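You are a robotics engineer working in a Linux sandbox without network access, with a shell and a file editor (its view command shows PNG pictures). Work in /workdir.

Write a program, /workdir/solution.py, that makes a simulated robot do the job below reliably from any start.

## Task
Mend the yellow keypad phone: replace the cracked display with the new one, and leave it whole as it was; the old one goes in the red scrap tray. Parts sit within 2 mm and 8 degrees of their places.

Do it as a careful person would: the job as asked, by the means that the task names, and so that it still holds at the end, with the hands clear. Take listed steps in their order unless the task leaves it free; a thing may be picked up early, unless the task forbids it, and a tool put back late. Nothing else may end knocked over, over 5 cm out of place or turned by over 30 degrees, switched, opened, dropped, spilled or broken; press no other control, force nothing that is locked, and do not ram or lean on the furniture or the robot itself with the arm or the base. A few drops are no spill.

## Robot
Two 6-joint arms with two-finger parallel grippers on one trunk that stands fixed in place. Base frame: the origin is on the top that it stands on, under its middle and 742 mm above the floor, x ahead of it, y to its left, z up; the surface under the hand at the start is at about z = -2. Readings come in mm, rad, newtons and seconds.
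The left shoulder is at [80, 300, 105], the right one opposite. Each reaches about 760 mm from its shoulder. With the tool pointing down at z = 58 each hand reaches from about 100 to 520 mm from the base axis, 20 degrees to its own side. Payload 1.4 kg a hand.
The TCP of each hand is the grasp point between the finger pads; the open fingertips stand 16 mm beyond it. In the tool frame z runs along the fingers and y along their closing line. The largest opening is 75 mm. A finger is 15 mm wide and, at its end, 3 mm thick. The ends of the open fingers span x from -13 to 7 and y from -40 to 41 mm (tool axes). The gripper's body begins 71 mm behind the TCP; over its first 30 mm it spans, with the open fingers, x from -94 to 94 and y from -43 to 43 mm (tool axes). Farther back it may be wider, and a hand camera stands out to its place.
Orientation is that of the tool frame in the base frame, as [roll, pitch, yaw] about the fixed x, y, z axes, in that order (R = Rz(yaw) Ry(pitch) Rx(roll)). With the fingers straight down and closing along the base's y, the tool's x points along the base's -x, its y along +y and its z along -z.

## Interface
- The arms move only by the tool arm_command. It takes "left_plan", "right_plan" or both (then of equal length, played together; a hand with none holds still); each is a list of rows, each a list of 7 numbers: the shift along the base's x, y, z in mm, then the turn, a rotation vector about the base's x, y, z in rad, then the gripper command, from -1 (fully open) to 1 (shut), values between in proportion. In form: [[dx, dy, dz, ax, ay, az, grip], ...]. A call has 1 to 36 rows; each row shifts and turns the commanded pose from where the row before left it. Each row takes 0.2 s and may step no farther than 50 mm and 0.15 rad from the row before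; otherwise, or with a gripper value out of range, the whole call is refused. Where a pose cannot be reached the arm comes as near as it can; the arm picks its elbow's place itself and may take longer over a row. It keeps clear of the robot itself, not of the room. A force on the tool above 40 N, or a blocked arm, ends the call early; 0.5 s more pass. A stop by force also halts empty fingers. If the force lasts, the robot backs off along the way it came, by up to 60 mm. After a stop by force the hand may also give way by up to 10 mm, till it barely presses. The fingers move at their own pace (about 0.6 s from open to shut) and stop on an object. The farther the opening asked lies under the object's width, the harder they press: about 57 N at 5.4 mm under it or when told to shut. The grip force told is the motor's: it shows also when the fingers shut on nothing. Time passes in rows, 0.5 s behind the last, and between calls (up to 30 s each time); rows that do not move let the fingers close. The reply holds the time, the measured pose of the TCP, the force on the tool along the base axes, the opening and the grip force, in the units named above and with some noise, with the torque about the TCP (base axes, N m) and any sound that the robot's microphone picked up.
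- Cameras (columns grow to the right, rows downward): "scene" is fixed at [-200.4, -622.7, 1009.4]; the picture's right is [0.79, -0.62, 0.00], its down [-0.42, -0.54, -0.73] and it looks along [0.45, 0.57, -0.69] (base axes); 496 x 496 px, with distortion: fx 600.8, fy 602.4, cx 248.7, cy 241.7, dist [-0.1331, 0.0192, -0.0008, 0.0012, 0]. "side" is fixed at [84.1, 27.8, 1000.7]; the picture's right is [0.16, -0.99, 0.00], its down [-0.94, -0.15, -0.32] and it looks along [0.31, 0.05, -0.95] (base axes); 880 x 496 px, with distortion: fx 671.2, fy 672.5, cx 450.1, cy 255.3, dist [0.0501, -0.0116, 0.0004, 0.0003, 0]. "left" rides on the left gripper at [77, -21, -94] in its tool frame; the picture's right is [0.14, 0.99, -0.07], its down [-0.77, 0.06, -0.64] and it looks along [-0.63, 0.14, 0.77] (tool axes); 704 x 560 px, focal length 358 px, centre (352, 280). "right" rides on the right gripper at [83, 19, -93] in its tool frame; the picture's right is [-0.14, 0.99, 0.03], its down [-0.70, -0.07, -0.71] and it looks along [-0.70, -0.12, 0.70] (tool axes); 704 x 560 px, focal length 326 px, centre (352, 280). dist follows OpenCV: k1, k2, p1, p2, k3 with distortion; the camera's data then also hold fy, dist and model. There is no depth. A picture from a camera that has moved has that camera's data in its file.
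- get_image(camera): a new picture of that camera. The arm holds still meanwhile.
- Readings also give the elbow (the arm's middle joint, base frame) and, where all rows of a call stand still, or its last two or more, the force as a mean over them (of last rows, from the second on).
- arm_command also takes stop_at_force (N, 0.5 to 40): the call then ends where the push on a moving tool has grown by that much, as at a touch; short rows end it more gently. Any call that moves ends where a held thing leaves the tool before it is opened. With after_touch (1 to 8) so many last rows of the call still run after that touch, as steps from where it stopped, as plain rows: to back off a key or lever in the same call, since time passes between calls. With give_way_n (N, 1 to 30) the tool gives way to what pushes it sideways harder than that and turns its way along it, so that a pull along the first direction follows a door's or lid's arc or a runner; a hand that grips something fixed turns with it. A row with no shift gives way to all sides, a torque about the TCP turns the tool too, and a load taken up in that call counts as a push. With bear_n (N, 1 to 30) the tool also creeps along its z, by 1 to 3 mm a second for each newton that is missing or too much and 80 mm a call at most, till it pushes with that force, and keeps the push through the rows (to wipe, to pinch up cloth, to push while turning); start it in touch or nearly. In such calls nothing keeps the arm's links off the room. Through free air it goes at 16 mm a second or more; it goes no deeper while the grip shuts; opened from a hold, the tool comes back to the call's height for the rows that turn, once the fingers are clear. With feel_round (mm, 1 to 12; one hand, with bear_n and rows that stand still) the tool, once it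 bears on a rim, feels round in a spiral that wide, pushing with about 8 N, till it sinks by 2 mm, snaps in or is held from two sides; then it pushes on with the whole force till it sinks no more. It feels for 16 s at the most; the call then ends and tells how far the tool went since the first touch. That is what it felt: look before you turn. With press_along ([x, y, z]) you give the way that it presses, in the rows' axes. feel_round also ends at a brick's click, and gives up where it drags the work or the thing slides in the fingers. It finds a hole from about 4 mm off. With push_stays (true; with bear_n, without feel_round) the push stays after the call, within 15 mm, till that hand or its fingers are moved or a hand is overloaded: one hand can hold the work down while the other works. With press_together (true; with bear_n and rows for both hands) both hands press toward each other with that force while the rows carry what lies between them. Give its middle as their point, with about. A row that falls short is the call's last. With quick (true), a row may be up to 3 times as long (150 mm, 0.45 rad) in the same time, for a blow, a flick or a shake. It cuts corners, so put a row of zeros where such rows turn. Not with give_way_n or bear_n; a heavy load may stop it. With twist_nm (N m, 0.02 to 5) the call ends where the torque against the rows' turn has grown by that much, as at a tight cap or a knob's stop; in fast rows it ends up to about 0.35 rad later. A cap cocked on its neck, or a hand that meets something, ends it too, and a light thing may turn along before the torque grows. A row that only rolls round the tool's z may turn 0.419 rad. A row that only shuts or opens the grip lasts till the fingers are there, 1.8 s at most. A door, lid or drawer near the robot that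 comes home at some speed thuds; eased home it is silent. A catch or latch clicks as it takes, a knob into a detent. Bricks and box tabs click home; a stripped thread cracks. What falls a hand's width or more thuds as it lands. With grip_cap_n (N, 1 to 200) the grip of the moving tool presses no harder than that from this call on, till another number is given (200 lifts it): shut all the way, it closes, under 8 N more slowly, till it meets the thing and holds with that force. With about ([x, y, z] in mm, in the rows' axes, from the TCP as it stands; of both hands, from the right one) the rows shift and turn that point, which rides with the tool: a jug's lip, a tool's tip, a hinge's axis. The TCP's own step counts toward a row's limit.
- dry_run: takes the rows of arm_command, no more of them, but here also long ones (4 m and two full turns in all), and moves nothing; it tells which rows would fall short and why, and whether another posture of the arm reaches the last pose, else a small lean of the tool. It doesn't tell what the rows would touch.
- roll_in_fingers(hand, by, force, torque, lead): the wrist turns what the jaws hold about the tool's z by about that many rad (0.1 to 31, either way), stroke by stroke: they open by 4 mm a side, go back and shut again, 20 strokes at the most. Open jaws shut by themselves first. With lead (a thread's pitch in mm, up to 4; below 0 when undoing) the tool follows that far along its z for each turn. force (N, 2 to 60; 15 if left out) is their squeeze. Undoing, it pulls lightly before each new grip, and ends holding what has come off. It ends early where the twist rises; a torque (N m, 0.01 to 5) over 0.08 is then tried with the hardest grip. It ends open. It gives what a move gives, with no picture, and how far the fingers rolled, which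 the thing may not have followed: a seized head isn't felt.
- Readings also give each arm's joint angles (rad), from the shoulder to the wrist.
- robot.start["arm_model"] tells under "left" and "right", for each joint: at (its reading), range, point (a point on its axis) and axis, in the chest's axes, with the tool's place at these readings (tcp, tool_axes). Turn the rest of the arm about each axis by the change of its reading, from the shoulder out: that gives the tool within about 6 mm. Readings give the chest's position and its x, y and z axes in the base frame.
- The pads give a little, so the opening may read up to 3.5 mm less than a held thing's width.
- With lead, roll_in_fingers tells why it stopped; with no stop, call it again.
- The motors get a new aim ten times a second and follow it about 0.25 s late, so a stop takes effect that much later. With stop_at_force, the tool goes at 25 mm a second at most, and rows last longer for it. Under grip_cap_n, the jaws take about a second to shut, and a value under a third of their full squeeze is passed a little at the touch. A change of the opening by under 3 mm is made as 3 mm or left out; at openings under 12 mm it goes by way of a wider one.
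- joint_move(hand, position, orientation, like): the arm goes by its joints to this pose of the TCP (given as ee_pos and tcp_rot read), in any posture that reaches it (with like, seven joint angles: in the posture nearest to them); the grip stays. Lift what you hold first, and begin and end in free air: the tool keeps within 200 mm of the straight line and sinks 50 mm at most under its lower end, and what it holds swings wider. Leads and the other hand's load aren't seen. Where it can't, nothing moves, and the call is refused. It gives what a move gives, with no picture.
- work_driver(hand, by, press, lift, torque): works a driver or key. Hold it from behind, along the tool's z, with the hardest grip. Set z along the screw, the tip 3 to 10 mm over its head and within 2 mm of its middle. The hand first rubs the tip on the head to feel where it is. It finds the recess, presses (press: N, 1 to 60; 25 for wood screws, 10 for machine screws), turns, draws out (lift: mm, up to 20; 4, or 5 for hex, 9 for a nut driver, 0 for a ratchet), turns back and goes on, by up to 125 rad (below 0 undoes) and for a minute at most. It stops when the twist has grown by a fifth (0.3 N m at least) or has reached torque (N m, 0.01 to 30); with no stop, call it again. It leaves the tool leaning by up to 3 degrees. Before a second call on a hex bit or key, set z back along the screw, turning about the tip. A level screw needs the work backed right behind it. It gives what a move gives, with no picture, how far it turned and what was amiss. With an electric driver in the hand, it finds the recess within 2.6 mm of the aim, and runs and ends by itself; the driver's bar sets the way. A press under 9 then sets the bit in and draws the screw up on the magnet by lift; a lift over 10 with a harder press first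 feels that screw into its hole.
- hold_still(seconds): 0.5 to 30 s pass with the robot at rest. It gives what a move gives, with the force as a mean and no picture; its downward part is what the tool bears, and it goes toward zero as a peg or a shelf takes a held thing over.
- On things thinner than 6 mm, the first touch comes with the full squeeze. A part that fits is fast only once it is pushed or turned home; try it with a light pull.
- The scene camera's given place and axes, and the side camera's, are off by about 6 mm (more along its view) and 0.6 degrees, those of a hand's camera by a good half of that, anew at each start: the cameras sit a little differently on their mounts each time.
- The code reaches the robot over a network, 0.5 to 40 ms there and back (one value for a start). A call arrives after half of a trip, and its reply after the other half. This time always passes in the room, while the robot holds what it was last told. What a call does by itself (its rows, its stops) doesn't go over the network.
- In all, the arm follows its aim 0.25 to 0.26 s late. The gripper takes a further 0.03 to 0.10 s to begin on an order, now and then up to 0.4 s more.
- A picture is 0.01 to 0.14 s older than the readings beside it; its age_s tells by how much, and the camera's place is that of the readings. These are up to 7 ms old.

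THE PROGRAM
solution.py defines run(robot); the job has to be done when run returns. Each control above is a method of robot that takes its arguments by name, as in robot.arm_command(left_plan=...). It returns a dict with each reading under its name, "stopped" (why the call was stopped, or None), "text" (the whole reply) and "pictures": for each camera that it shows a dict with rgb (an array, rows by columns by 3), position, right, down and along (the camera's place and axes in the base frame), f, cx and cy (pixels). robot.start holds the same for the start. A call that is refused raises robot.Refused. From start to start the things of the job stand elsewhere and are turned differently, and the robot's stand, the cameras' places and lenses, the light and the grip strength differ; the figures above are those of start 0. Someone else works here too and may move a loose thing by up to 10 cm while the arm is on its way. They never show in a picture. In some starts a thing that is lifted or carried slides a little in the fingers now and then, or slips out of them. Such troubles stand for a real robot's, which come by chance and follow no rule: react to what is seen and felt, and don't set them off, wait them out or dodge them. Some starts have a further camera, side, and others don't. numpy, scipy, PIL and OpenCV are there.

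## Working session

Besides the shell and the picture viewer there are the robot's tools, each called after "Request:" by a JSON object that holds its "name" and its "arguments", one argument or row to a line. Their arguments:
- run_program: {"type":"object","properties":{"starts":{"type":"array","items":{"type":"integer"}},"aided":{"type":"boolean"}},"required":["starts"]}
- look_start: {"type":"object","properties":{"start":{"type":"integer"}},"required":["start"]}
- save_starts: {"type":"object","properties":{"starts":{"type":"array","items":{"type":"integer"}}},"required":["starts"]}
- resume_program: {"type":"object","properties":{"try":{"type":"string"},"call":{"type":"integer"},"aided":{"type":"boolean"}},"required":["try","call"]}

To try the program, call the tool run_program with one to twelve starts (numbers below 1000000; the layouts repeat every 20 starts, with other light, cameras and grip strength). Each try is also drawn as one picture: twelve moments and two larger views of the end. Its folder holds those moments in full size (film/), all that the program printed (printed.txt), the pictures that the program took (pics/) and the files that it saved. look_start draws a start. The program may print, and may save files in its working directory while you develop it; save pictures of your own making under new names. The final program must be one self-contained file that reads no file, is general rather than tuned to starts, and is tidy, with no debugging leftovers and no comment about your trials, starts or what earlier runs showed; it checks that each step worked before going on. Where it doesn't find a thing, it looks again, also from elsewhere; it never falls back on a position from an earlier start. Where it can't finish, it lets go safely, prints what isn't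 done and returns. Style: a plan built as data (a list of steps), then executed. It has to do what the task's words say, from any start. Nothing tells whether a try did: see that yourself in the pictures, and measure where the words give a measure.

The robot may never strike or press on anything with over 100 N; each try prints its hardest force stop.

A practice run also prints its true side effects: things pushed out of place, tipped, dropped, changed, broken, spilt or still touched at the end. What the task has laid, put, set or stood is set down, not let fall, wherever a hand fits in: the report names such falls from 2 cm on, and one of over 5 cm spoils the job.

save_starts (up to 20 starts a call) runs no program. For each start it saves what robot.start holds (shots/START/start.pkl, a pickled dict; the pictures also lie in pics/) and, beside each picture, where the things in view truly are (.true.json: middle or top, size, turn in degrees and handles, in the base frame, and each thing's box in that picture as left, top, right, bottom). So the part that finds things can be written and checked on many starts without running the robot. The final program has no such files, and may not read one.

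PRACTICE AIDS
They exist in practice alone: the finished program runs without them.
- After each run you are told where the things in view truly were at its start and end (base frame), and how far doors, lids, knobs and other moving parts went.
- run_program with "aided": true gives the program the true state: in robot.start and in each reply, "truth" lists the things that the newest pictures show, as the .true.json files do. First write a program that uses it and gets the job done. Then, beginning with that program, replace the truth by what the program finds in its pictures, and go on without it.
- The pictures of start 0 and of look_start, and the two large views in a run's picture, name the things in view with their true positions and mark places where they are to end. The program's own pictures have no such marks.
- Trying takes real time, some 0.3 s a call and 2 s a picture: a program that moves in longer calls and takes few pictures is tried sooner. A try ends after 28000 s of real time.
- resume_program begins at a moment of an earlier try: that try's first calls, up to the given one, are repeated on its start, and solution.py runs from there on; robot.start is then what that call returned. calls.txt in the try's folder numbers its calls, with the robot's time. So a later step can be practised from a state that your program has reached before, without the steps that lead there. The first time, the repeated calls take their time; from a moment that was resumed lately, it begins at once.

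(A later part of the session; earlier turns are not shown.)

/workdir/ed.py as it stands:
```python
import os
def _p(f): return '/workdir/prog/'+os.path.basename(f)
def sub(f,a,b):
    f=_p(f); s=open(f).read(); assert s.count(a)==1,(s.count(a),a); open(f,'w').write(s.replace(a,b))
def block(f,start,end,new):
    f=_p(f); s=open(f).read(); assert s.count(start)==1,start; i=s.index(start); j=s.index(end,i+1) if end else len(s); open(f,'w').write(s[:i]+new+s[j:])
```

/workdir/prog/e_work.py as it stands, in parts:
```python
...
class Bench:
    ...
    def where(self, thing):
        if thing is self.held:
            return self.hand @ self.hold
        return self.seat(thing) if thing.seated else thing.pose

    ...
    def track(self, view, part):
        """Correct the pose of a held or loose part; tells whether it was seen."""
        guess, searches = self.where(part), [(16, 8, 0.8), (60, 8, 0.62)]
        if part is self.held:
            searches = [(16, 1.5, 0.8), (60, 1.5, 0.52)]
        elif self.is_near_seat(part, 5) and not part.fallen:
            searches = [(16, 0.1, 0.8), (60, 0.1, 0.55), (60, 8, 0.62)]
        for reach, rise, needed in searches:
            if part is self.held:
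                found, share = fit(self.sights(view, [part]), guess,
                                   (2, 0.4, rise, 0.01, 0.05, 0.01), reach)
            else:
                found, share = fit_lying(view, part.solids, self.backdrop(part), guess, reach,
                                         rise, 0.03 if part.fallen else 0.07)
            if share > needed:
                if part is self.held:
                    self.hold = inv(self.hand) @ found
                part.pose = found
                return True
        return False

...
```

View /workdir/tmp/m.png

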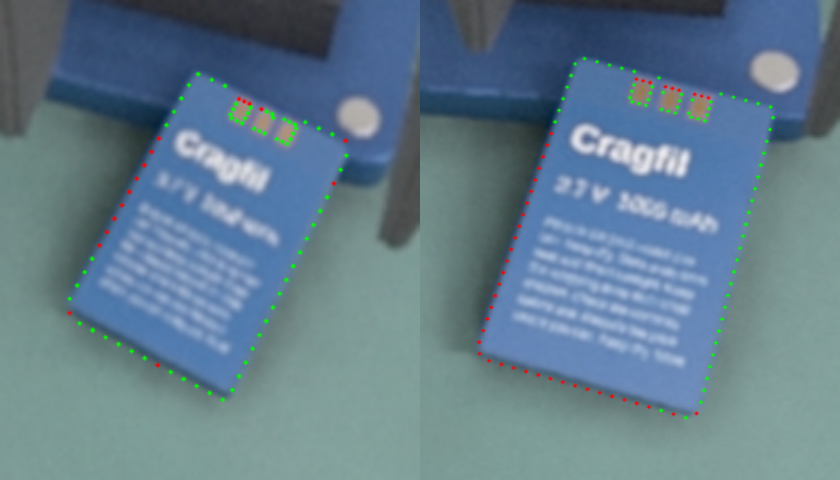

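```bash
cd /workdir && cat > tmp/t.py <<'E'
from ed import *
sub('e_work.py','''        guess, searches = self.where(part), [(16, 8, 0.8), (60, 8, 0.62)]
''','''        guess, searches = self.where(part), [(16, 8, 0.8), (60, 8, 0.62), (16, 8, 0.52)]
''')
E
python - < tmp/t.py; ./build.sh
```

```text
(no output)
```

Request:
{"name": "run_program", "arguments": {
  "starts": [97,102,104,105,106,107,108,109,110,111]
}}

```text
start 97: the program ran to its end; ended at 1083 s after 538 calls; force stops 0; side effects: none; picture: runs/077_start97/film.png
truly, at the start (base frame, mm): new display middle [438.0, -34.0, 3.0], turned -98.0 degrees; keypad phone front middle [363.0, 116.0, 21.0], turned -98.0 degrees; yellow phone cover middle [363.0, 116.0, 26.0], turned -98.0 degrees; red scrap tray top [487.0, 233.0, -6.0], turned -90.0 degrees; large shield middle [374.0, -263.0, 3.0], turned -98.0 degrees; phone earpiece middle [430.0, -316.0, 4.0], turned -98.0 degrees; front camera middle [437.0, -267.0, 4.0], turned -98.0 degrees; small main board middle [364.0, -337.0, 3.0], turned -98.0 degrees; rear camera middle [424.0, -365.0, 4.0], turned -98.0 degrees; headphone jack middle [444.0, -221.0, 4.0], turned -98.0 degrees; small shield middle [381.0, -210.0, 3.0], turned -98.0 degrees; sim reader middle [306.0, -251.0, 3.0], turned -98.0 degrees; blue parts mat middle [314.0, -276.0, -4.0], turned -98.0 degrees; red scrap tray middle [487.0, 233.0, 1.0], turned -90.0 degrees; memory card reader middle [313.0, -203.0, 3.0], turned -98.0 degrees; vibration motor middle [249.0, -243.0, 4.0], turned -98.0 degrees
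truly, at the end (base frame, mm): new display middle [385.0, 113.0, 20.0], turned -98.0 degrees; keypad phone front middle [363.0, 116.0, 21.0], turned -98.0 degrees; yellow phone cover middle [363.0, 116.0, 26.0], turned -98.0 degrees; cracked display middle [491.0, 234.0, -4.0], turned -89.0 degrees; red scrap tray top [487.0, 233.0, -6.0], turned -90.0 degrees; large shield middle [374.0, -263.0, 3.0], turned -98.0 degrees; phone earpiece middle [430.0, -316.0, 4.0], turned -98.0 degrees; front camera middle [437.0, -267.0, 4.0], turned -98.0 degrees; small main board middle [364.0, -337.0, 3.0], turned -98.0 degrees; rear camera middle [424.0, -365.0, 4.0], turned -98.0 degrees; headphone jack middle [444.0, -221.0, 4.0], turned -98.0 degrees; small shield middle [381.0, -210.0, 3.0], turned -98.0 degrees; sim reader middle [306.0, -251.0, 3.0], turned -98.0 degrees; blue parts mat middle [314.0, -276.0, -4.0], turned -98.0 degrees; memory card reader middle [313.0, -203.0, 3.0], turned -98.0 degrees; vibration motor middle [249.0, -243.0, 4.0], turned -98.0 degrees
The phone is mended and the cracked display lies in the tray.

start 102: the program ran to its end; ended at 1065 s after 540 calls; force stops 0; side effects: none; picture: runs/077_start102/film.png
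truly, at the start (base frame, mm): new display middle [426.0, -15.0, 5.0], turned -95.0 degrees; keypad phone front middle [366.0, 121.0, 20.0], turned -97.0 degrees; yellow phone cover middle [366.0, 121.0, 24.0], turned -97.0 degrees; red scrap tray top [454.0, 276.0, -4.0], turned -106.0 degrees; phone earpiece middle [431.0, -306.0, 4.0], turned -97.0 degrees; large shield middle [378.0, -259.0, 4.0], turned -97.0 degrees; front camera middle [437.0, -262.0, 4.0], turned -97.0 degrees; small main board middle [370.0, -326.0, 4.0], turned -97.0 degrees; rear camera middle [426.0, -350.0, 5.0], turned -97.0 degrees; red scrap tray middle [454.0, 276.0, 2.0], turned -106.0 degrees; headphone jack middle [442.0, -221.0, 4.0], turned -97.0 degrees; small shield middle [384.0, -211.0, 4.0], turned -97.0 degrees; sim reader middle [315.0, -249.0, 4.0], turned -97.0 degrees; blue parts mat middle [322.0, -271.0, -3.0], turned -97.0 degrees; memory card reader middle [321.0, -205.0, 4.0], turned -97.0 degrees; vibration motor middle [262.0, -243.0, 4.0], turned -97.0 degrees
truly, at the end (base frame, mm): new display middle [387.0, 119.0, 19.0], turned -97.0 degrees; keypad phone front middle [366.0, 121.0, 20.0], turned -97.0 degrees; yellow phone cover middle [366.0, 121.0, 24.0], turned -97.0 degrees; cracked display middle [457.0, 279.0, -2.0], turned -106.0 degrees; red scrap tray top [454.0, 276.0, -4.0], turned -106.0 degrees; phone earpiece middle [431.0, -306.0, 4.0], turned -97.0 degrees; large shield middle [378.0, -259.0, 4.0], turned -97.0 degrees; front camera middle [437.0, -262.0, 4.0], turned -97.0 degrees; small main board middle [370.0, -326.0, 4.0], turned -97.0 degrees; rear camera middle [426.0, -350.0, 5.0], turned -97.0 degrees; headphone jack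 middle [442.0, -221.0, 4.0], turned -97.0 degrees; small shield middle [384.0, -211.0, 4.0], turned -97.0 degrees; sim reader middle [315.0, -249.0, 4.0], turned -97.0 degrees; blue parts mat middle [322.0, -271.0, -3.0], turned -97.0 degrees; memory card reader middle [321.0, -205.0, 4.0], turned -97.0 degrees; vibration motor middle [262.0, -243.0, 4.0], turned -97.0 degrees
mount board: the arm stopped (stopped in row 11 (left hand): the held thing left the tool; the commanded pose is now the measured one)
The phone is mended and the cracked display lies in the tray.

start 104: the program ran to its end; ended at 977 s after 498 calls; force stops 0; side effects: none; picture: runs/077_start104/film.png
truly, at the start (base frame, mm): new display middle [439.0, 1.0, 6.0], turned -102.0 degrees; keypad phone front middle [339.0, 134.0, 21.0], turned -93.0 degrees; yellow phone cover middle [339.0, 134.0, 25.0], turned -93.0 degrees; red scrap tray top [410.0, 295.0, -4.0], turned -95.0 degrees; red scrap tray middle [410.0, 295.0, 3.0], turned -95.0 degrees; small main board middle [379.0, -316.0, 4.0], turned -93.0 degrees; phone earpiece middle [439.0, -289.0, 4.0], turned -93.0 degrees; large shield middle [382.0, -242.0, 4.0], turned -93.0 degrees; rear camera middle [437.0, -338.0, 5.0], turned -93.0 degrees; front camera middle [441.0, -240.0, 4.0], turned -93.0 degrees; blue parts mat middle [327.0, -261.0, -3.0], turned -93.0 degrees; sim reader middle [318.0, -237.0, 4.0], turned -93.0 degrees; small shield middle [384.0, -189.0, 4.0], turned -93.0 degrees; headphone jack middle [443.0, -194.0, 4.0], turned -93.0 degrees; memory card reader middle [320.0, -188.0, 4.0], turned -93.0 degrees; small phone frame middle [261.0, -313.0, 4.0], turned -93.0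 degrees
truly, at the end (base frame, mm): new display middle [361.0, 133.0, 20.0], turned -92.0 degrees; keypad phone front middle [339.0, 134.0, 21.0], turned -93.0 degrees; yellow phone cover middle [339.0, 134.0, 25.0], turned -92.0 degrees; cracked display middle [416.0, 296.0, -2.0], turned -93.0 degrees; red scrap tray top [410.0, 295.0, -4.0], turned -95.0 degrees; small main board middle [379.0, -316.0, 4.0], turned -93.0 degrees; phone earpiece middle [439.0, -289.0, 4.0], turned -93.0 degrees; large shield middle [382.0, -242.0, 4.0], turned -93.0 degrees; rear camera middle [437.0, -338.0, 5.0], turned -93.0 degrees; front camera middle [441.0, -240.0, 4.0], turned -93.0 degrees; blue parts mat middle [327.0, -261.0, -3.0], turned -93.0 degrees; sim reader middle [318.0, -237.0, 4.0], turned -93.0 degrees; small shield middle [384.0, -189.0, 4.0], turned -93.0 degrees; headphone jack middle [443.0, -194.0, 4.0], turned -93.0 degrees; memory card reader middle [320.0, -188.0, 4.0], turned -93.0 degrees; small phone frame middle [261.0, -313.0, 4.0], turned -93.0 degrees
The phone is mended and the cracked display lies in the tray.

start 105: the program ran to its end; ended at 1189 s after 590 calls; force stops 0; side effects: none; picture: runs/077_start105/film.png
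truly, at the start (base frame, mm): new display middle [426.0, 53.0, 8.0], turned -95.0 degrees; keypad phone front middle [356.0, 169.0, 22.0], turned -95.0 degrees; yellow phone cover middle [356.0, 169.0, 26.0], turned -95.0 degrees; red scrap tray top [461.0, 331.0, -2.0], turned -92.0 degrees; rear camera middle [429.0, -297.0, 9.0], turned -95.0 degrees; small main board middle [375.0, -276.0, 7.0], turned -95.0 degrees; phone earpiece middle [433.0, -255.0, 8.0], turned -95.0 degrees; red scrap tray middle [461.0, 331.0, 5.0], turned -92.0 degrees; large shield middle [381.0, -211.0, 8.0], turned -95.0 degrees; front camera middle [436.0, -212.0, 8.0], turned -95.0 degrees; blue parts mat middle [328.0, -225.0, 0.0], turned -95.0 degrees; sim reader middle [321.0, -204.0, 8.0], turned -95.0 degrees; headphone jack middle [440.0, -171.0, 8.0], turned -95.0 degrees; small shield middle [384.0, -165.0, 8.0], turned -95.0 degrees; small phone frame middle [264.0, -269.0, 8.0], turned -95.0 degrees; memory card reader middle [324.0, -162.0, 8.0], turned -95.0 degrees
truly, at the end (base frame, mm): new display middle [376.0, 167.0, 21.0], turned -95.0 degrees; keypad phone front middle [356.0, 169.0, 22.0], turned -95.0 degrees; yellow phone cover middle [356.0, 169.0, 26.0], turned -95.0 degrees; cracked display middle [463.0, 329.0, 0.0], turned -95.0 degrees; red scrap tray top [461.0, 331.0, -2.0], turned -92.0 degrees; rear camera middle [429.0, -297.0, 9.0], turned -95.0 degrees; small main board middle [375.0, -276.0, 7.0], turned -95.0 degrees; phone earpiece middle [433.0, -255.0, 8.0], turned -95.0 degrees; large shield middle [381.0, -211.0, 8.0], turned -95.0 degrees; front camera middle [436.0, -212.0, 8.0], turned -95.0 degrees; blue parts mat middle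 [328.0, -225.0, 0.0], turned -95.0 degrees; sim reader middle [321.0, -204.0, 8.0], turned -95.0 degrees; headphone jack middle [440.0, -171.0, 8.0], turned -95.0 degrees; small shield middle [384.0, -165.0, 8.0], turned -95.0 degrees; small phone frame middle [264.0, -269.0, 8.0], turned -95.0 degrees; grey parts mat middle [333.0, 30.0, 0.0], turned -95.0 degrees
park cradle: the arm stopped (stopped in row 17 (left hand): the held thing left the tool; the commanded pose is now the measured one)
lay_in new display: something is in the way of the hand
The phone is mended and the cracked display lies in the tray.

start 106: the program ran to its end; ended at 1097 s after 566 calls; force stops 0; side effects: none; picture: runs/077_start106/film.png
truly, at the start (base frame, mm): new display middle [341.0, 32.0, 9.0], turned -82.0 degrees; keypad phone front middle [228.0, 170.0, 25.0], turned -76.0 degrees; yellow phone cover middle [228.0, 170.0, 30.0], turned -76.0 degrees; red scrap tray top [297.0, 329.0, -1.0], turned -81.0 degrees; red scrap tray middle [297.0, 329.0, 5.0], turned -81.0 degrees; small main board middle [390.0, -250.0, 8.0], turned -76.0 degrees; rear camera middle [451.0, -254.0, 9.0], turned -76.0 degrees; phone earpiece middle [440.0, -208.0, 8.0], turned -76.0 degrees; large shield middle [373.0, -181.0, 8.0], turned -76.0 degrees; blue parts mat middle [326.0, -213.0, 1.0], turned -76.0 degrees; small phone frame middle [277.0, -279.0, 9.0], turned -76.0 degrees; leaflet middle [477.0, 281.0, 123.0], turned -79.0 degrees; front camera middle [429.0, -163.0, 9.0], turned -76.0 degrees; sim reader middle [311.0, -193.0, 8.0], turned -76.0 degrees; vibration motor middle [259.0, -206.0, 8.0], turned -76.0 degrees; small shield middle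 [361.0, -131.0, 8.0], turned -76.0 degrees
truly, at the end (base frame, mm): new display middle [249.0, 175.0, 25.0], turned -77.0 degrees; keypad phone front middle [228.0, 170.0, 25.0], turned -76.0 degrees; yellow phone cover middle [228.0, 170.0, 30.0], turned -76.0 degrees; cracked display middle [298.0, 330.0, 1.0], turned -76.0 degrees; red scrap tray top [297.0, 329.0, -1.0], turned -81.0 degrees; small main board middle [390.0, -250.0, 8.0], turned -76.0 degrees; rear camera middle [451.0, -254.0, 9.0], turned -76.0 degrees; phone earpiece middle [440.0, -208.0, 8.0], turned -76.0 degrees; large shield middle [373.0, -181.0, 8.0], turned -76.0 degrees; blue parts mat middle [326.0, -213.0, 1.0], turned -76.0 degrees; small phone frame middle [277.0, -279.0, 9.0], turned -76.0 degrees; front camera middle [429.0, -163.0, 9.0], turned -76.0 degrees; sim reader middle [311.0, -193.0, 8.0], turned -76.0 degrees; vibration motor middle [259.0, -206.0, 8.0], turned -76.0 degrees; small shield middle [361.0, -131.0, 8.0], turned -76.0 degrees; headphone jack middle [418.0, -119.0, 8.0], turned -76.0 degrees
park board: the arm stopped (stopped in row 4 (left hand): the held thing left the tool; the commanded pose is now the measured one)
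The phone is mended and the cracked display lies in the tray.

start 107: the program ran to its end; ended at 924 s after 462 calls; force stops 0; side effects: none; picture: runs/077_start107/film.png
truly, at the start (base frame, mm): new display middle [450.0, 43.0, 12.0], turned -78.0 degrees; keypad phone front middle [325.0, 141.0, 31.0], turned -82.0 degrees; yellow phone cover middle [325.0, 141.0, 35.0], turned -82.0 degrees; red scrap tray top [381.0, 315.0, 4.0], turned -80.0 degrees; red scrap tray middle [381.0, 315.0, 10.0], turned -80.0 degrees; small main board middle [449.0, -289.0, 12.0], turned -82.0 degrees; blue parts mat middle [384.0, -249.0, 5.0], turned -82.0 degrees; sim reader middle [371.0, -230.0, 12.0], turned -82.0 degrees; small phone frame middle [322.0, -309.0, 12.0], turned -82.0 degrees; large shield middle [440.0, -222.0, 12.0], turned -82.0 degrees; vibration motor middle [312.0, -238.0, 12.0], turned -82.0 degrees; memory card reader middle [364.0, -186.0, 12.0], turned -82.0 degrees; rear camera middle [516.0, -298.0, 13.0], turned -82.0 degrees; phone earpiece middle [509.0, -253.0, 12.0], turned -82.0 degrees; small shield middle [433.0, -174.0, 12.0], turned -82.0 degrees; front camera middle [503.0, -209.0, 13.0], turned -82.0 degrees
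truly, at the end (base frame, mm): new display middle [182.0, -69.0, 4.0], turned -28.0 degrees; long circuit board middle [239.0, -6.0, 11.0], turned -98.0 degrees; blue phone battery middle [187.0, 111.0, 3.0], turned -82.0 degrees; keypad phone front middle [325.0, 141.0, 31.0], turned -82.0 degrees; speaker module middle [130.0, 99.0, 3.0], turned -82.0 degrees; antenna module middle [200.0, 175.0, 3.0], turned -82.0 degrees; battery cradle middle [344.0, 20.0, 12.0], turned -79.0 degrees; yellow phone cover middle [258.0, 256.0, 7.0], turned -82.0 degrees; cracked display middle [383.0, 318.0, 6.0], turned -82.0 degrees; red scrap tray top [381.0, 315.0, 4.0], turned -80.0 degrees; small main board middle [449.0, -289.0, 12.0], turned -82.0 degrees; blue parts mat middle [384.0, -249.0, 5.0], turned -82.0 degrees; sim reader middle [371.0, -230.0, 12.0], turned -82.0 degrees; small phone frame middle [322.0, -309.0, 12.0], turned -82.0 degrees; large shield middle [440.0, -222.0, 12.0], turned -82.0 degrees; vibration motor middle [312.0, -238.0, 12.0], turned -82.0 degrees
park cradle: the arm stopped (stopped in row 3 (left hand): the held thing left the tool; the commanded pose is now the measured one)
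lay_in new display: the arm stopped (stopped in row 9 (left hand): the held thing left the tool; the commanded pose is now the measured one)
lay_in new display: the new display is not where it was
lay_in new display: the new display is not where it was
lay_in new display: a place is out of reach
lay_in new display: a place is out of reach
lay_in new display: a place is out of reach
lay_in new display: a place is out of reach
lay_in new display: a place is out of reach
lay_in new display: a place is out of reach
lay_in new display: a place is out of reach
Not done: lay_in new display, mount board, snap_on cradle, snap_on speaker, snap_on antenna, mount battery, snap_on cover

start 108: the program ran to its end; ended at 1017 s after 535 calls; force stops 0; side effects: none; picture: runs/077_start108/film.png
truly, at the start (base frame, mm): new display middle [352.0, 80.0, 4.0], turned -83.0 degrees; keypad phone front middle [236.0, 191.0, 17.0], turned -76.0 degrees; yellow phone cover middle [236.0, 191.0, 21.0], turned -76.0 degrees; red scrap tray top [287.0, 374.0, -5.0], turned -72.0 degrees; leaflet middle [484.0, 299.0, 118.0], turned -78.0 degrees; small main board middle [405.0, -224.0, 3.0], turned -76.0 degrees; rear camera middle [471.0, -226.0, 4.0], turned -76.0 degrees; small phone frame middle [281.0, -257.0, 3.0], turned -76.0 degrees; phone earpiece middle [461.0, -182.0, 3.0], turned -76.0 degrees; blue parts mat middle [336.0, -191.0, -4.0], turned -76.0 degrees; large shield middle [389.0, -158.0, 3.0], turned -76.0 degrees; sim reader middle [321.0, -173.0, 3.0], turned -76.0 degrees; front camera middle [450.0, -139.0, 3.0], turned -76.0 degrees; vibration motor middle [264.0, -188.0, 3.0], turned -76.0 degrees; small shield middle [377.0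, -111.0, 3.0], turned -76.0 degrees; memory card reader middle [310.0, -130.0, 3.0], turned -76.0 degrees
truly, at the end (base frame, mm): new display middle [255.0, 195.0, 17.0], turned -76.0 degrees; keypad phone front middle [236.0, 191.0, 17.0], turned -76.0 degrees; yellow phone cover middle [236.0, 191.0, 21.0], turned -76.0 degrees; cracked display middle [290.0, 378.0, -4.0], turned -67.0 degrees; red scrap tray top [287.0, 374.0, -5.0], turned -72.0 degrees; small main board middle [405.0, -224.0, 3.0], turned -76.0 degrees; rear camera middle [471.0, -226.0, 4.0], turned -76.0 degrees; small phone frame middle [281.0, -257.0, 3.0], turned -76.0 degrees; phone earpiece middle [461.0, -182.0, 3.0], turned -76.0 degrees; blue parts mat middle [336.0, -191.0, -4.0], turned -76.0 degrees; grey parts mat middle [267.0, 42.0, -4.0], turned -83.0 degrees; large shield middle [389.0, -158.0, 3.0], turned -76.0 degrees; sim reader middle [321.0, -173.0, 3.0], turned -76.0 degrees; front camera middle [450.0, -139.0, 3.0], turned -76.0 degrees; vibration motor middle [264.0, -188.0, 3.0], turned -76.0 degrees; small shield middle [377.0, -111.0, 3.0], turned -76.0 degrees
The phone is mended and the cracked display lies in the tray.

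start 109: the program ran to its end; ended at 954 s after 506 calls; force stops 0; side effects: none; picture: runs/077_start109/film.png
truly, at the start (base frame, mm): new display middle [341.0, 113.0, 10.0], turned -79.0 degrees; keypad phone front middle [227.0, 232.0, 27.0], turned -76.0 degrees; yellow phone cover middle [227.0, 232.0, 31.0], turned -76.0 degrees; red scrap tray top [275.0, 414.0, 1.0], turned -74.0 degrees; leaflet middle [503.0, 254.0, 123.0], turned -78.0 degrees; small main board middle [393.0, -188.0, 10.0], turned -76.0 degrees; rear camera middle [451.0, -193.0, 11.0], turned -76.0 degrees; small phone frame middle [285.0, -218.0, 10.0], turned -76.0 degrees; phone earpiece middle [439.0, -146.0, 10.0], turned -76.0 degrees; blue parts mat middle [330.0, -149.0, 3.0], turned -76.0 degrees; large shield middle [374.0, -116.0, 10.0], turned -76.0 degrees; sim reader middle [315.0, -129.0, 10.0], turned -76.0 degrees; front camera middle [427.0, -98.0, 10.0], turned -76.0 degrees; vibration motor middle [266.0, -142.0, 10.0], turned -76.0 degrees; grey parts mat middle [254.0, 66.0, 3.0], turned -79.0 degrees; leaflet middle [649.0, -288.0, 123.0], turned -75.0 degrees
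truly, at the end (base frame, mm): new display middle [248.0, 237.0, 26.0], turned -76.0 degrees; keypad phone front middle [227.0, 232.0, 27.0], turned -76.0 degrees; yellow phone cover middle [227.0, 232.0, 31.0], turned -76.0 degrees; cracked display middle [281.0, 417.0, 3.0], turned -76.0 degrees; red scrap tray top [275.0, 414.0, 1.0], turned -74.0 degrees; small main board middle [393.0, -188.0, 10.0], turned -76.0 degrees; rear camera middle [451.0, -193.0, 11.0], turned -76.0 degrees; grey parts mat middle [254.0, 66.0, 3.0], turned -79.0 degrees; small phone frame middle [285.0, -218.0, 10.0], turned -76.0 degrees; phone earpiece middle [439.0, -146.0, 10.0], turned -76.0 degrees; blue parts mat middle [330.0, -149.0, 3.0], turned -76.0 degrees; large shield middle [374.0, -116.0, 10.0], turned -76.0 degrees; sim reader middle [315.0, -129.0, 10.0], turned -76.0 degrees; front camera middle [427.0, -98.0, 10.0], turned -76.0 degrees; vibration motor middle [266.0, -142.0, 10.0], turned -76.0 degrees; red scrap tray middle [275.0, 414.0, 8.0], turned -74.0 degrees
The phone is mended and the cracked display lies in the tray.

start 110: the program ran to its end; ended at 1175 s after 575 calls; force stops 0; side effects: none; picture: runs/077_start110/film.png
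truly, at the start (base frame, mm): new display middle [371.0, -52.0, 12.0], turned -88.0 degrees; keypad phone front middle [311.0, 95.0, 29.0], turned -91.0 degrees; yellow phone cover middle [311.0, 95.0, 34.0], turned -91.0 degrees; red scrap tray top [407.0, 255.0, 2.0], turned -97.0 degrees; front camera middle [428.0, -280.0, 13.0], turned -91.0 degrees; large shield middle [365.0, -283.0, 12.0], turned -91.0 degrees; red scrap tray middle [407.0, 255.0, 9.0], turned -97.0 degrees; phone earpiece middle [427.0, -323.0, 12.0], turned -91.0 degrees; headphone jack middle [429.0, -239.0, 13.0], turned -91.0 degrees; small shield middle [366.0, -236.0, 12.0], turned -91.0 degrees; small main board middle [364.0, -348.0, 12.0], turned -91.0 degrees; rear camera middle [426.0, -366.0, 13.0], turned -91.0 degrees; sim reader middle [297.0, -279.0, 12.0], turned -91.0 degrees; blue parts mat middle [307.0, -300.0, 4.0], turned -91.0 degrees; memory card reader middle [298.0, -236.0, 12.0], turned -91.0 degrees; vibration motor middle [239.0, -278.0, 12.0], turned -91.0 degrees
truly, at the end (base frame, mm): new display middle [333.0, 94.0, 29.0], turned -92.0 degrees; keypad phone front middle [311.0, 95.0, 29.0], turned -91.0 degrees; yellow phone cover middle [311.0, 95.0, 34.0], turned -91.0 degrees; cracked display middle [410.0, 256.0, 4.0], turned -100.0 degrees; red scrap tray top [407.0, 255.0, 2.0], turned -97.0 degrees; front camera middle [428.0, -280.0, 13.0], turned -91.0 degrees; large shield middle [365.0, -283.0, 12.0], turned -91.0 degrees; phone earpiece middle [427.0, -323.0, 12.0], turned -91.0 degrees; headphone jack middle [429.0, -239.0, 13.0], turned -91.0 degrees; small shield middle [366.0, -236.0, 12.0], turned -91.0 degrees; small main board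 middle [364.0, -348.0, 12.0], turned -91.0 degrees; rear camera middle [426.0, -366.0, 13.0], turned -91.0 degrees; sim reader middle [297.0, -279.0, 12.0], turned -91.0 degrees; blue parts mat middle [307.0, -300.0, 4.0], turned -91.0 degrees; memory card reader middle [298.0, -236.0, 12.0], turned -91.0 degrees; vibration motor middle [239.0, -278.0, 12.0], turned -91.0 degrees
The phone is mended and the cracked display lies in the tray.

start 111: the program ran to its end; ended at 1184 s after 580 calls; force stops 0; side effects: none; picture: runs/077_start111/film.png
truly, at the start (base frame, mm): new display middle [460.0, 1.0, 5.0], turned -98.0 degrees; keypad phone front middle [364.0, 123.0, 21.0], turned -95.0 degrees; yellow phone cover middle [364.0, 123.0, 26.0], turned -95.0 degrees; red scrap tray top [441.0, 217.0, -4.0], turned -99.0 degrees; large shield middle [392.0, -255.0, 3.0], turned -95.0 degrees; small main board middle [386.0, -328.0, 3.0], turned -95.0 degrees; phone earpiece middle [451.0, -304.0, 3.0], turned -95.0 degrees; front camera middle [455.0, -256.0, 4.0], turned -95.0 degrees; rear camera middle [447.0, -352.0, 4.0], turned -95.0 degrees; red scrap tray middle [441.0, 217.0, 2.0], turned -99.0 degrees; sim reader middle [324.0, -247.0, 3.0], turned -95.0 degrees; blue parts mat middle [333.0, -271.0, -3.0], turned -95.0 degrees; small shield middle [397.0, -203.0, 3.0], turned -95.0 degrees; headphone jack middle [460.0, -211.0, 4.0], turned -95.0 degrees; memory card reader middle [329.0, -199.0, 3.0], turned -95.0 degrees; vibration motor middle [267.0, -241.0, 4.0], turned -95.0 degrees
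truly, at the end (base frame, mm): new display middle [385.0, 121.0, 20.0], turned -95.0 degrees; keypad phone front middle [364.0, 123.0, 21.0], turned -95.0 degrees; yellow phone cover middle [364.0, 123.0, 26.0], turned -95.0 degrees; cracked display middle [444.0, 216.0, -2.0], turned -104.0 degrees; red scrap tray top [441.0, 217.0, -4.0], turned -99.0 degrees; large shield middle [392.0, -255.0, 3.0], turned -95.0 degrees; small main board middle [386.0, -328.0, 3.0], turned -95.0 degrees; phone earpiece middle [451.0, -304.0, 3.0], turned -95.0 degrees; front camera middle [455.0, -256.0, 4.0], turned -95.0 degrees; rear camera middle [447.0, -352.0, 4.0], turned -95.0 degrees; sim reader middle [324.0, -247.0, 3.0], turned -95.0 degrees; blue parts mat middle [333.0, -271.0, -3.0], turned -95.0 degrees; small shield middle [397.0, -203.0, 3.0], turned -95.0 degrees; headphone jack middle [460.0, -211.0, 4.0], turned -95.0 degrees; memory card reader middle [329.0, -199.0, 3.0], turned -95.0 degrees; red scrap tray middle [441.0, 217.0, 2.0], turned -99.0 degrees
The phone is mended and the cracked display lies in the tray.
```

```bash
cd /workdir && ./dr.sh 77 107 | head -120; cat lg.sh dr.sh
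```

```text
1 calibrate :
10 measure : touch [-0 0 42];
31 survey : spot 0.78; no 0.32; spot 0.7; no 0.18; no 0; no 0; no 0; no 0; no 0; spot 0.97; no 0; no 0;
45 park cover :
86 park battery :
108 park antenna :
148 park speaker :
186 park cradle : the held thing left the tool;
217 park cradle :
249 park board :
273 scrap cracked display: spot 0.78; spot 0.8;
298 lay_in new display: the held thing left the tool;
342 lay_in new display:  [-19 -115 42 -1 -4 3] 12.0 by [-17 15] D 12.0; grip_for [0 0 1.82] True; the new display is not where it was [0.98, 0.0, 0.0, 0.0, 0.0, 0.0, 0.0, 0.0, 0.0, 0.0, 0.0, 0.0, 0.0];
357 lay_in new display: spot 1.0;  [-33 -125 15 -5 -1 4] 12.0 by [-16 -1] P 12.0; grip_for [0 -0]; the new display is not where it was [0.98, 0.0, 0.0, 0.0, 0.0, 0.0, 0.0, 0.0, 0.0, 0.0, 0.0, 0.0, 0.0];
368 lay_in new display: spot 1.0;  [-32 -125 13 0 0 4] 12.0 by [-48 -3] P 12.0; touch [5 -122 13]; spot 1.0;  [-73 -128 10 0 0 4] 0.0 by [-100 -8] D 12.0; touch [-73 -128 14];  [-92 -133 11 0 0 5] 0.0 by [-64 -8] D 12.0; touch [-92 -133 15];  [-123 -147 11 0 0 4] 0.0 by [-80 -6] P 12.0; touch [-87 -144 11]; spot 0.87;
440 lay_in new display:
444 lay_in new display:
448 lay_in new display:
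452 lay_in new display:
456 lay_in new display:
460 lay_in new display:

#!/bin/sh
# lg.sh run start from to [pattern to drop]
f=$(ls -d runs/$(printf %03d $1)_start$2)/debug.txt
awk -v a=$3 -v b=$4 '$1>=a && $1<=b' $f | grep -v "${5:-XXXX}" | sed -e 's/  */ /g' -e 's/\[ /[/g' -e 's/ \]/]/g' | cut -c1-190
#!/bin/sh
# dr.sh run start: pick-ups of fallen parts
./lg.sh $1 $2 ${3:-0} ${4:-9999} | grep "== \|drag\|grip_for\|MISHAP\|touch\|Error\|spot\|DROP " | sed -e 's/(stopped in row.*hand): //' -e 's/; the commanded.*//' -e 's/!! MISHAP//' -e 's/\. / /g' -e 's/\.\]/]/g' | awk '/==/{printf "\n%s %s %s %s:",$1,$4,$5,$6; next}{$1="";$2=""; printf "%s;",$0}' | sed -e 's/  */ /g' -e 's/drag from//g' -e 's/ -1.6\] False/]/g' -e 's/spot [a-z ]* \([0-9.]*\) [0-9.]* \[[^]]*\]/spot \1/g' -e 's/spot [a-z ]* 0.0 /no /g' -e 's/the arm stopped //g' | cut -c1-${5:-330}; echo
```

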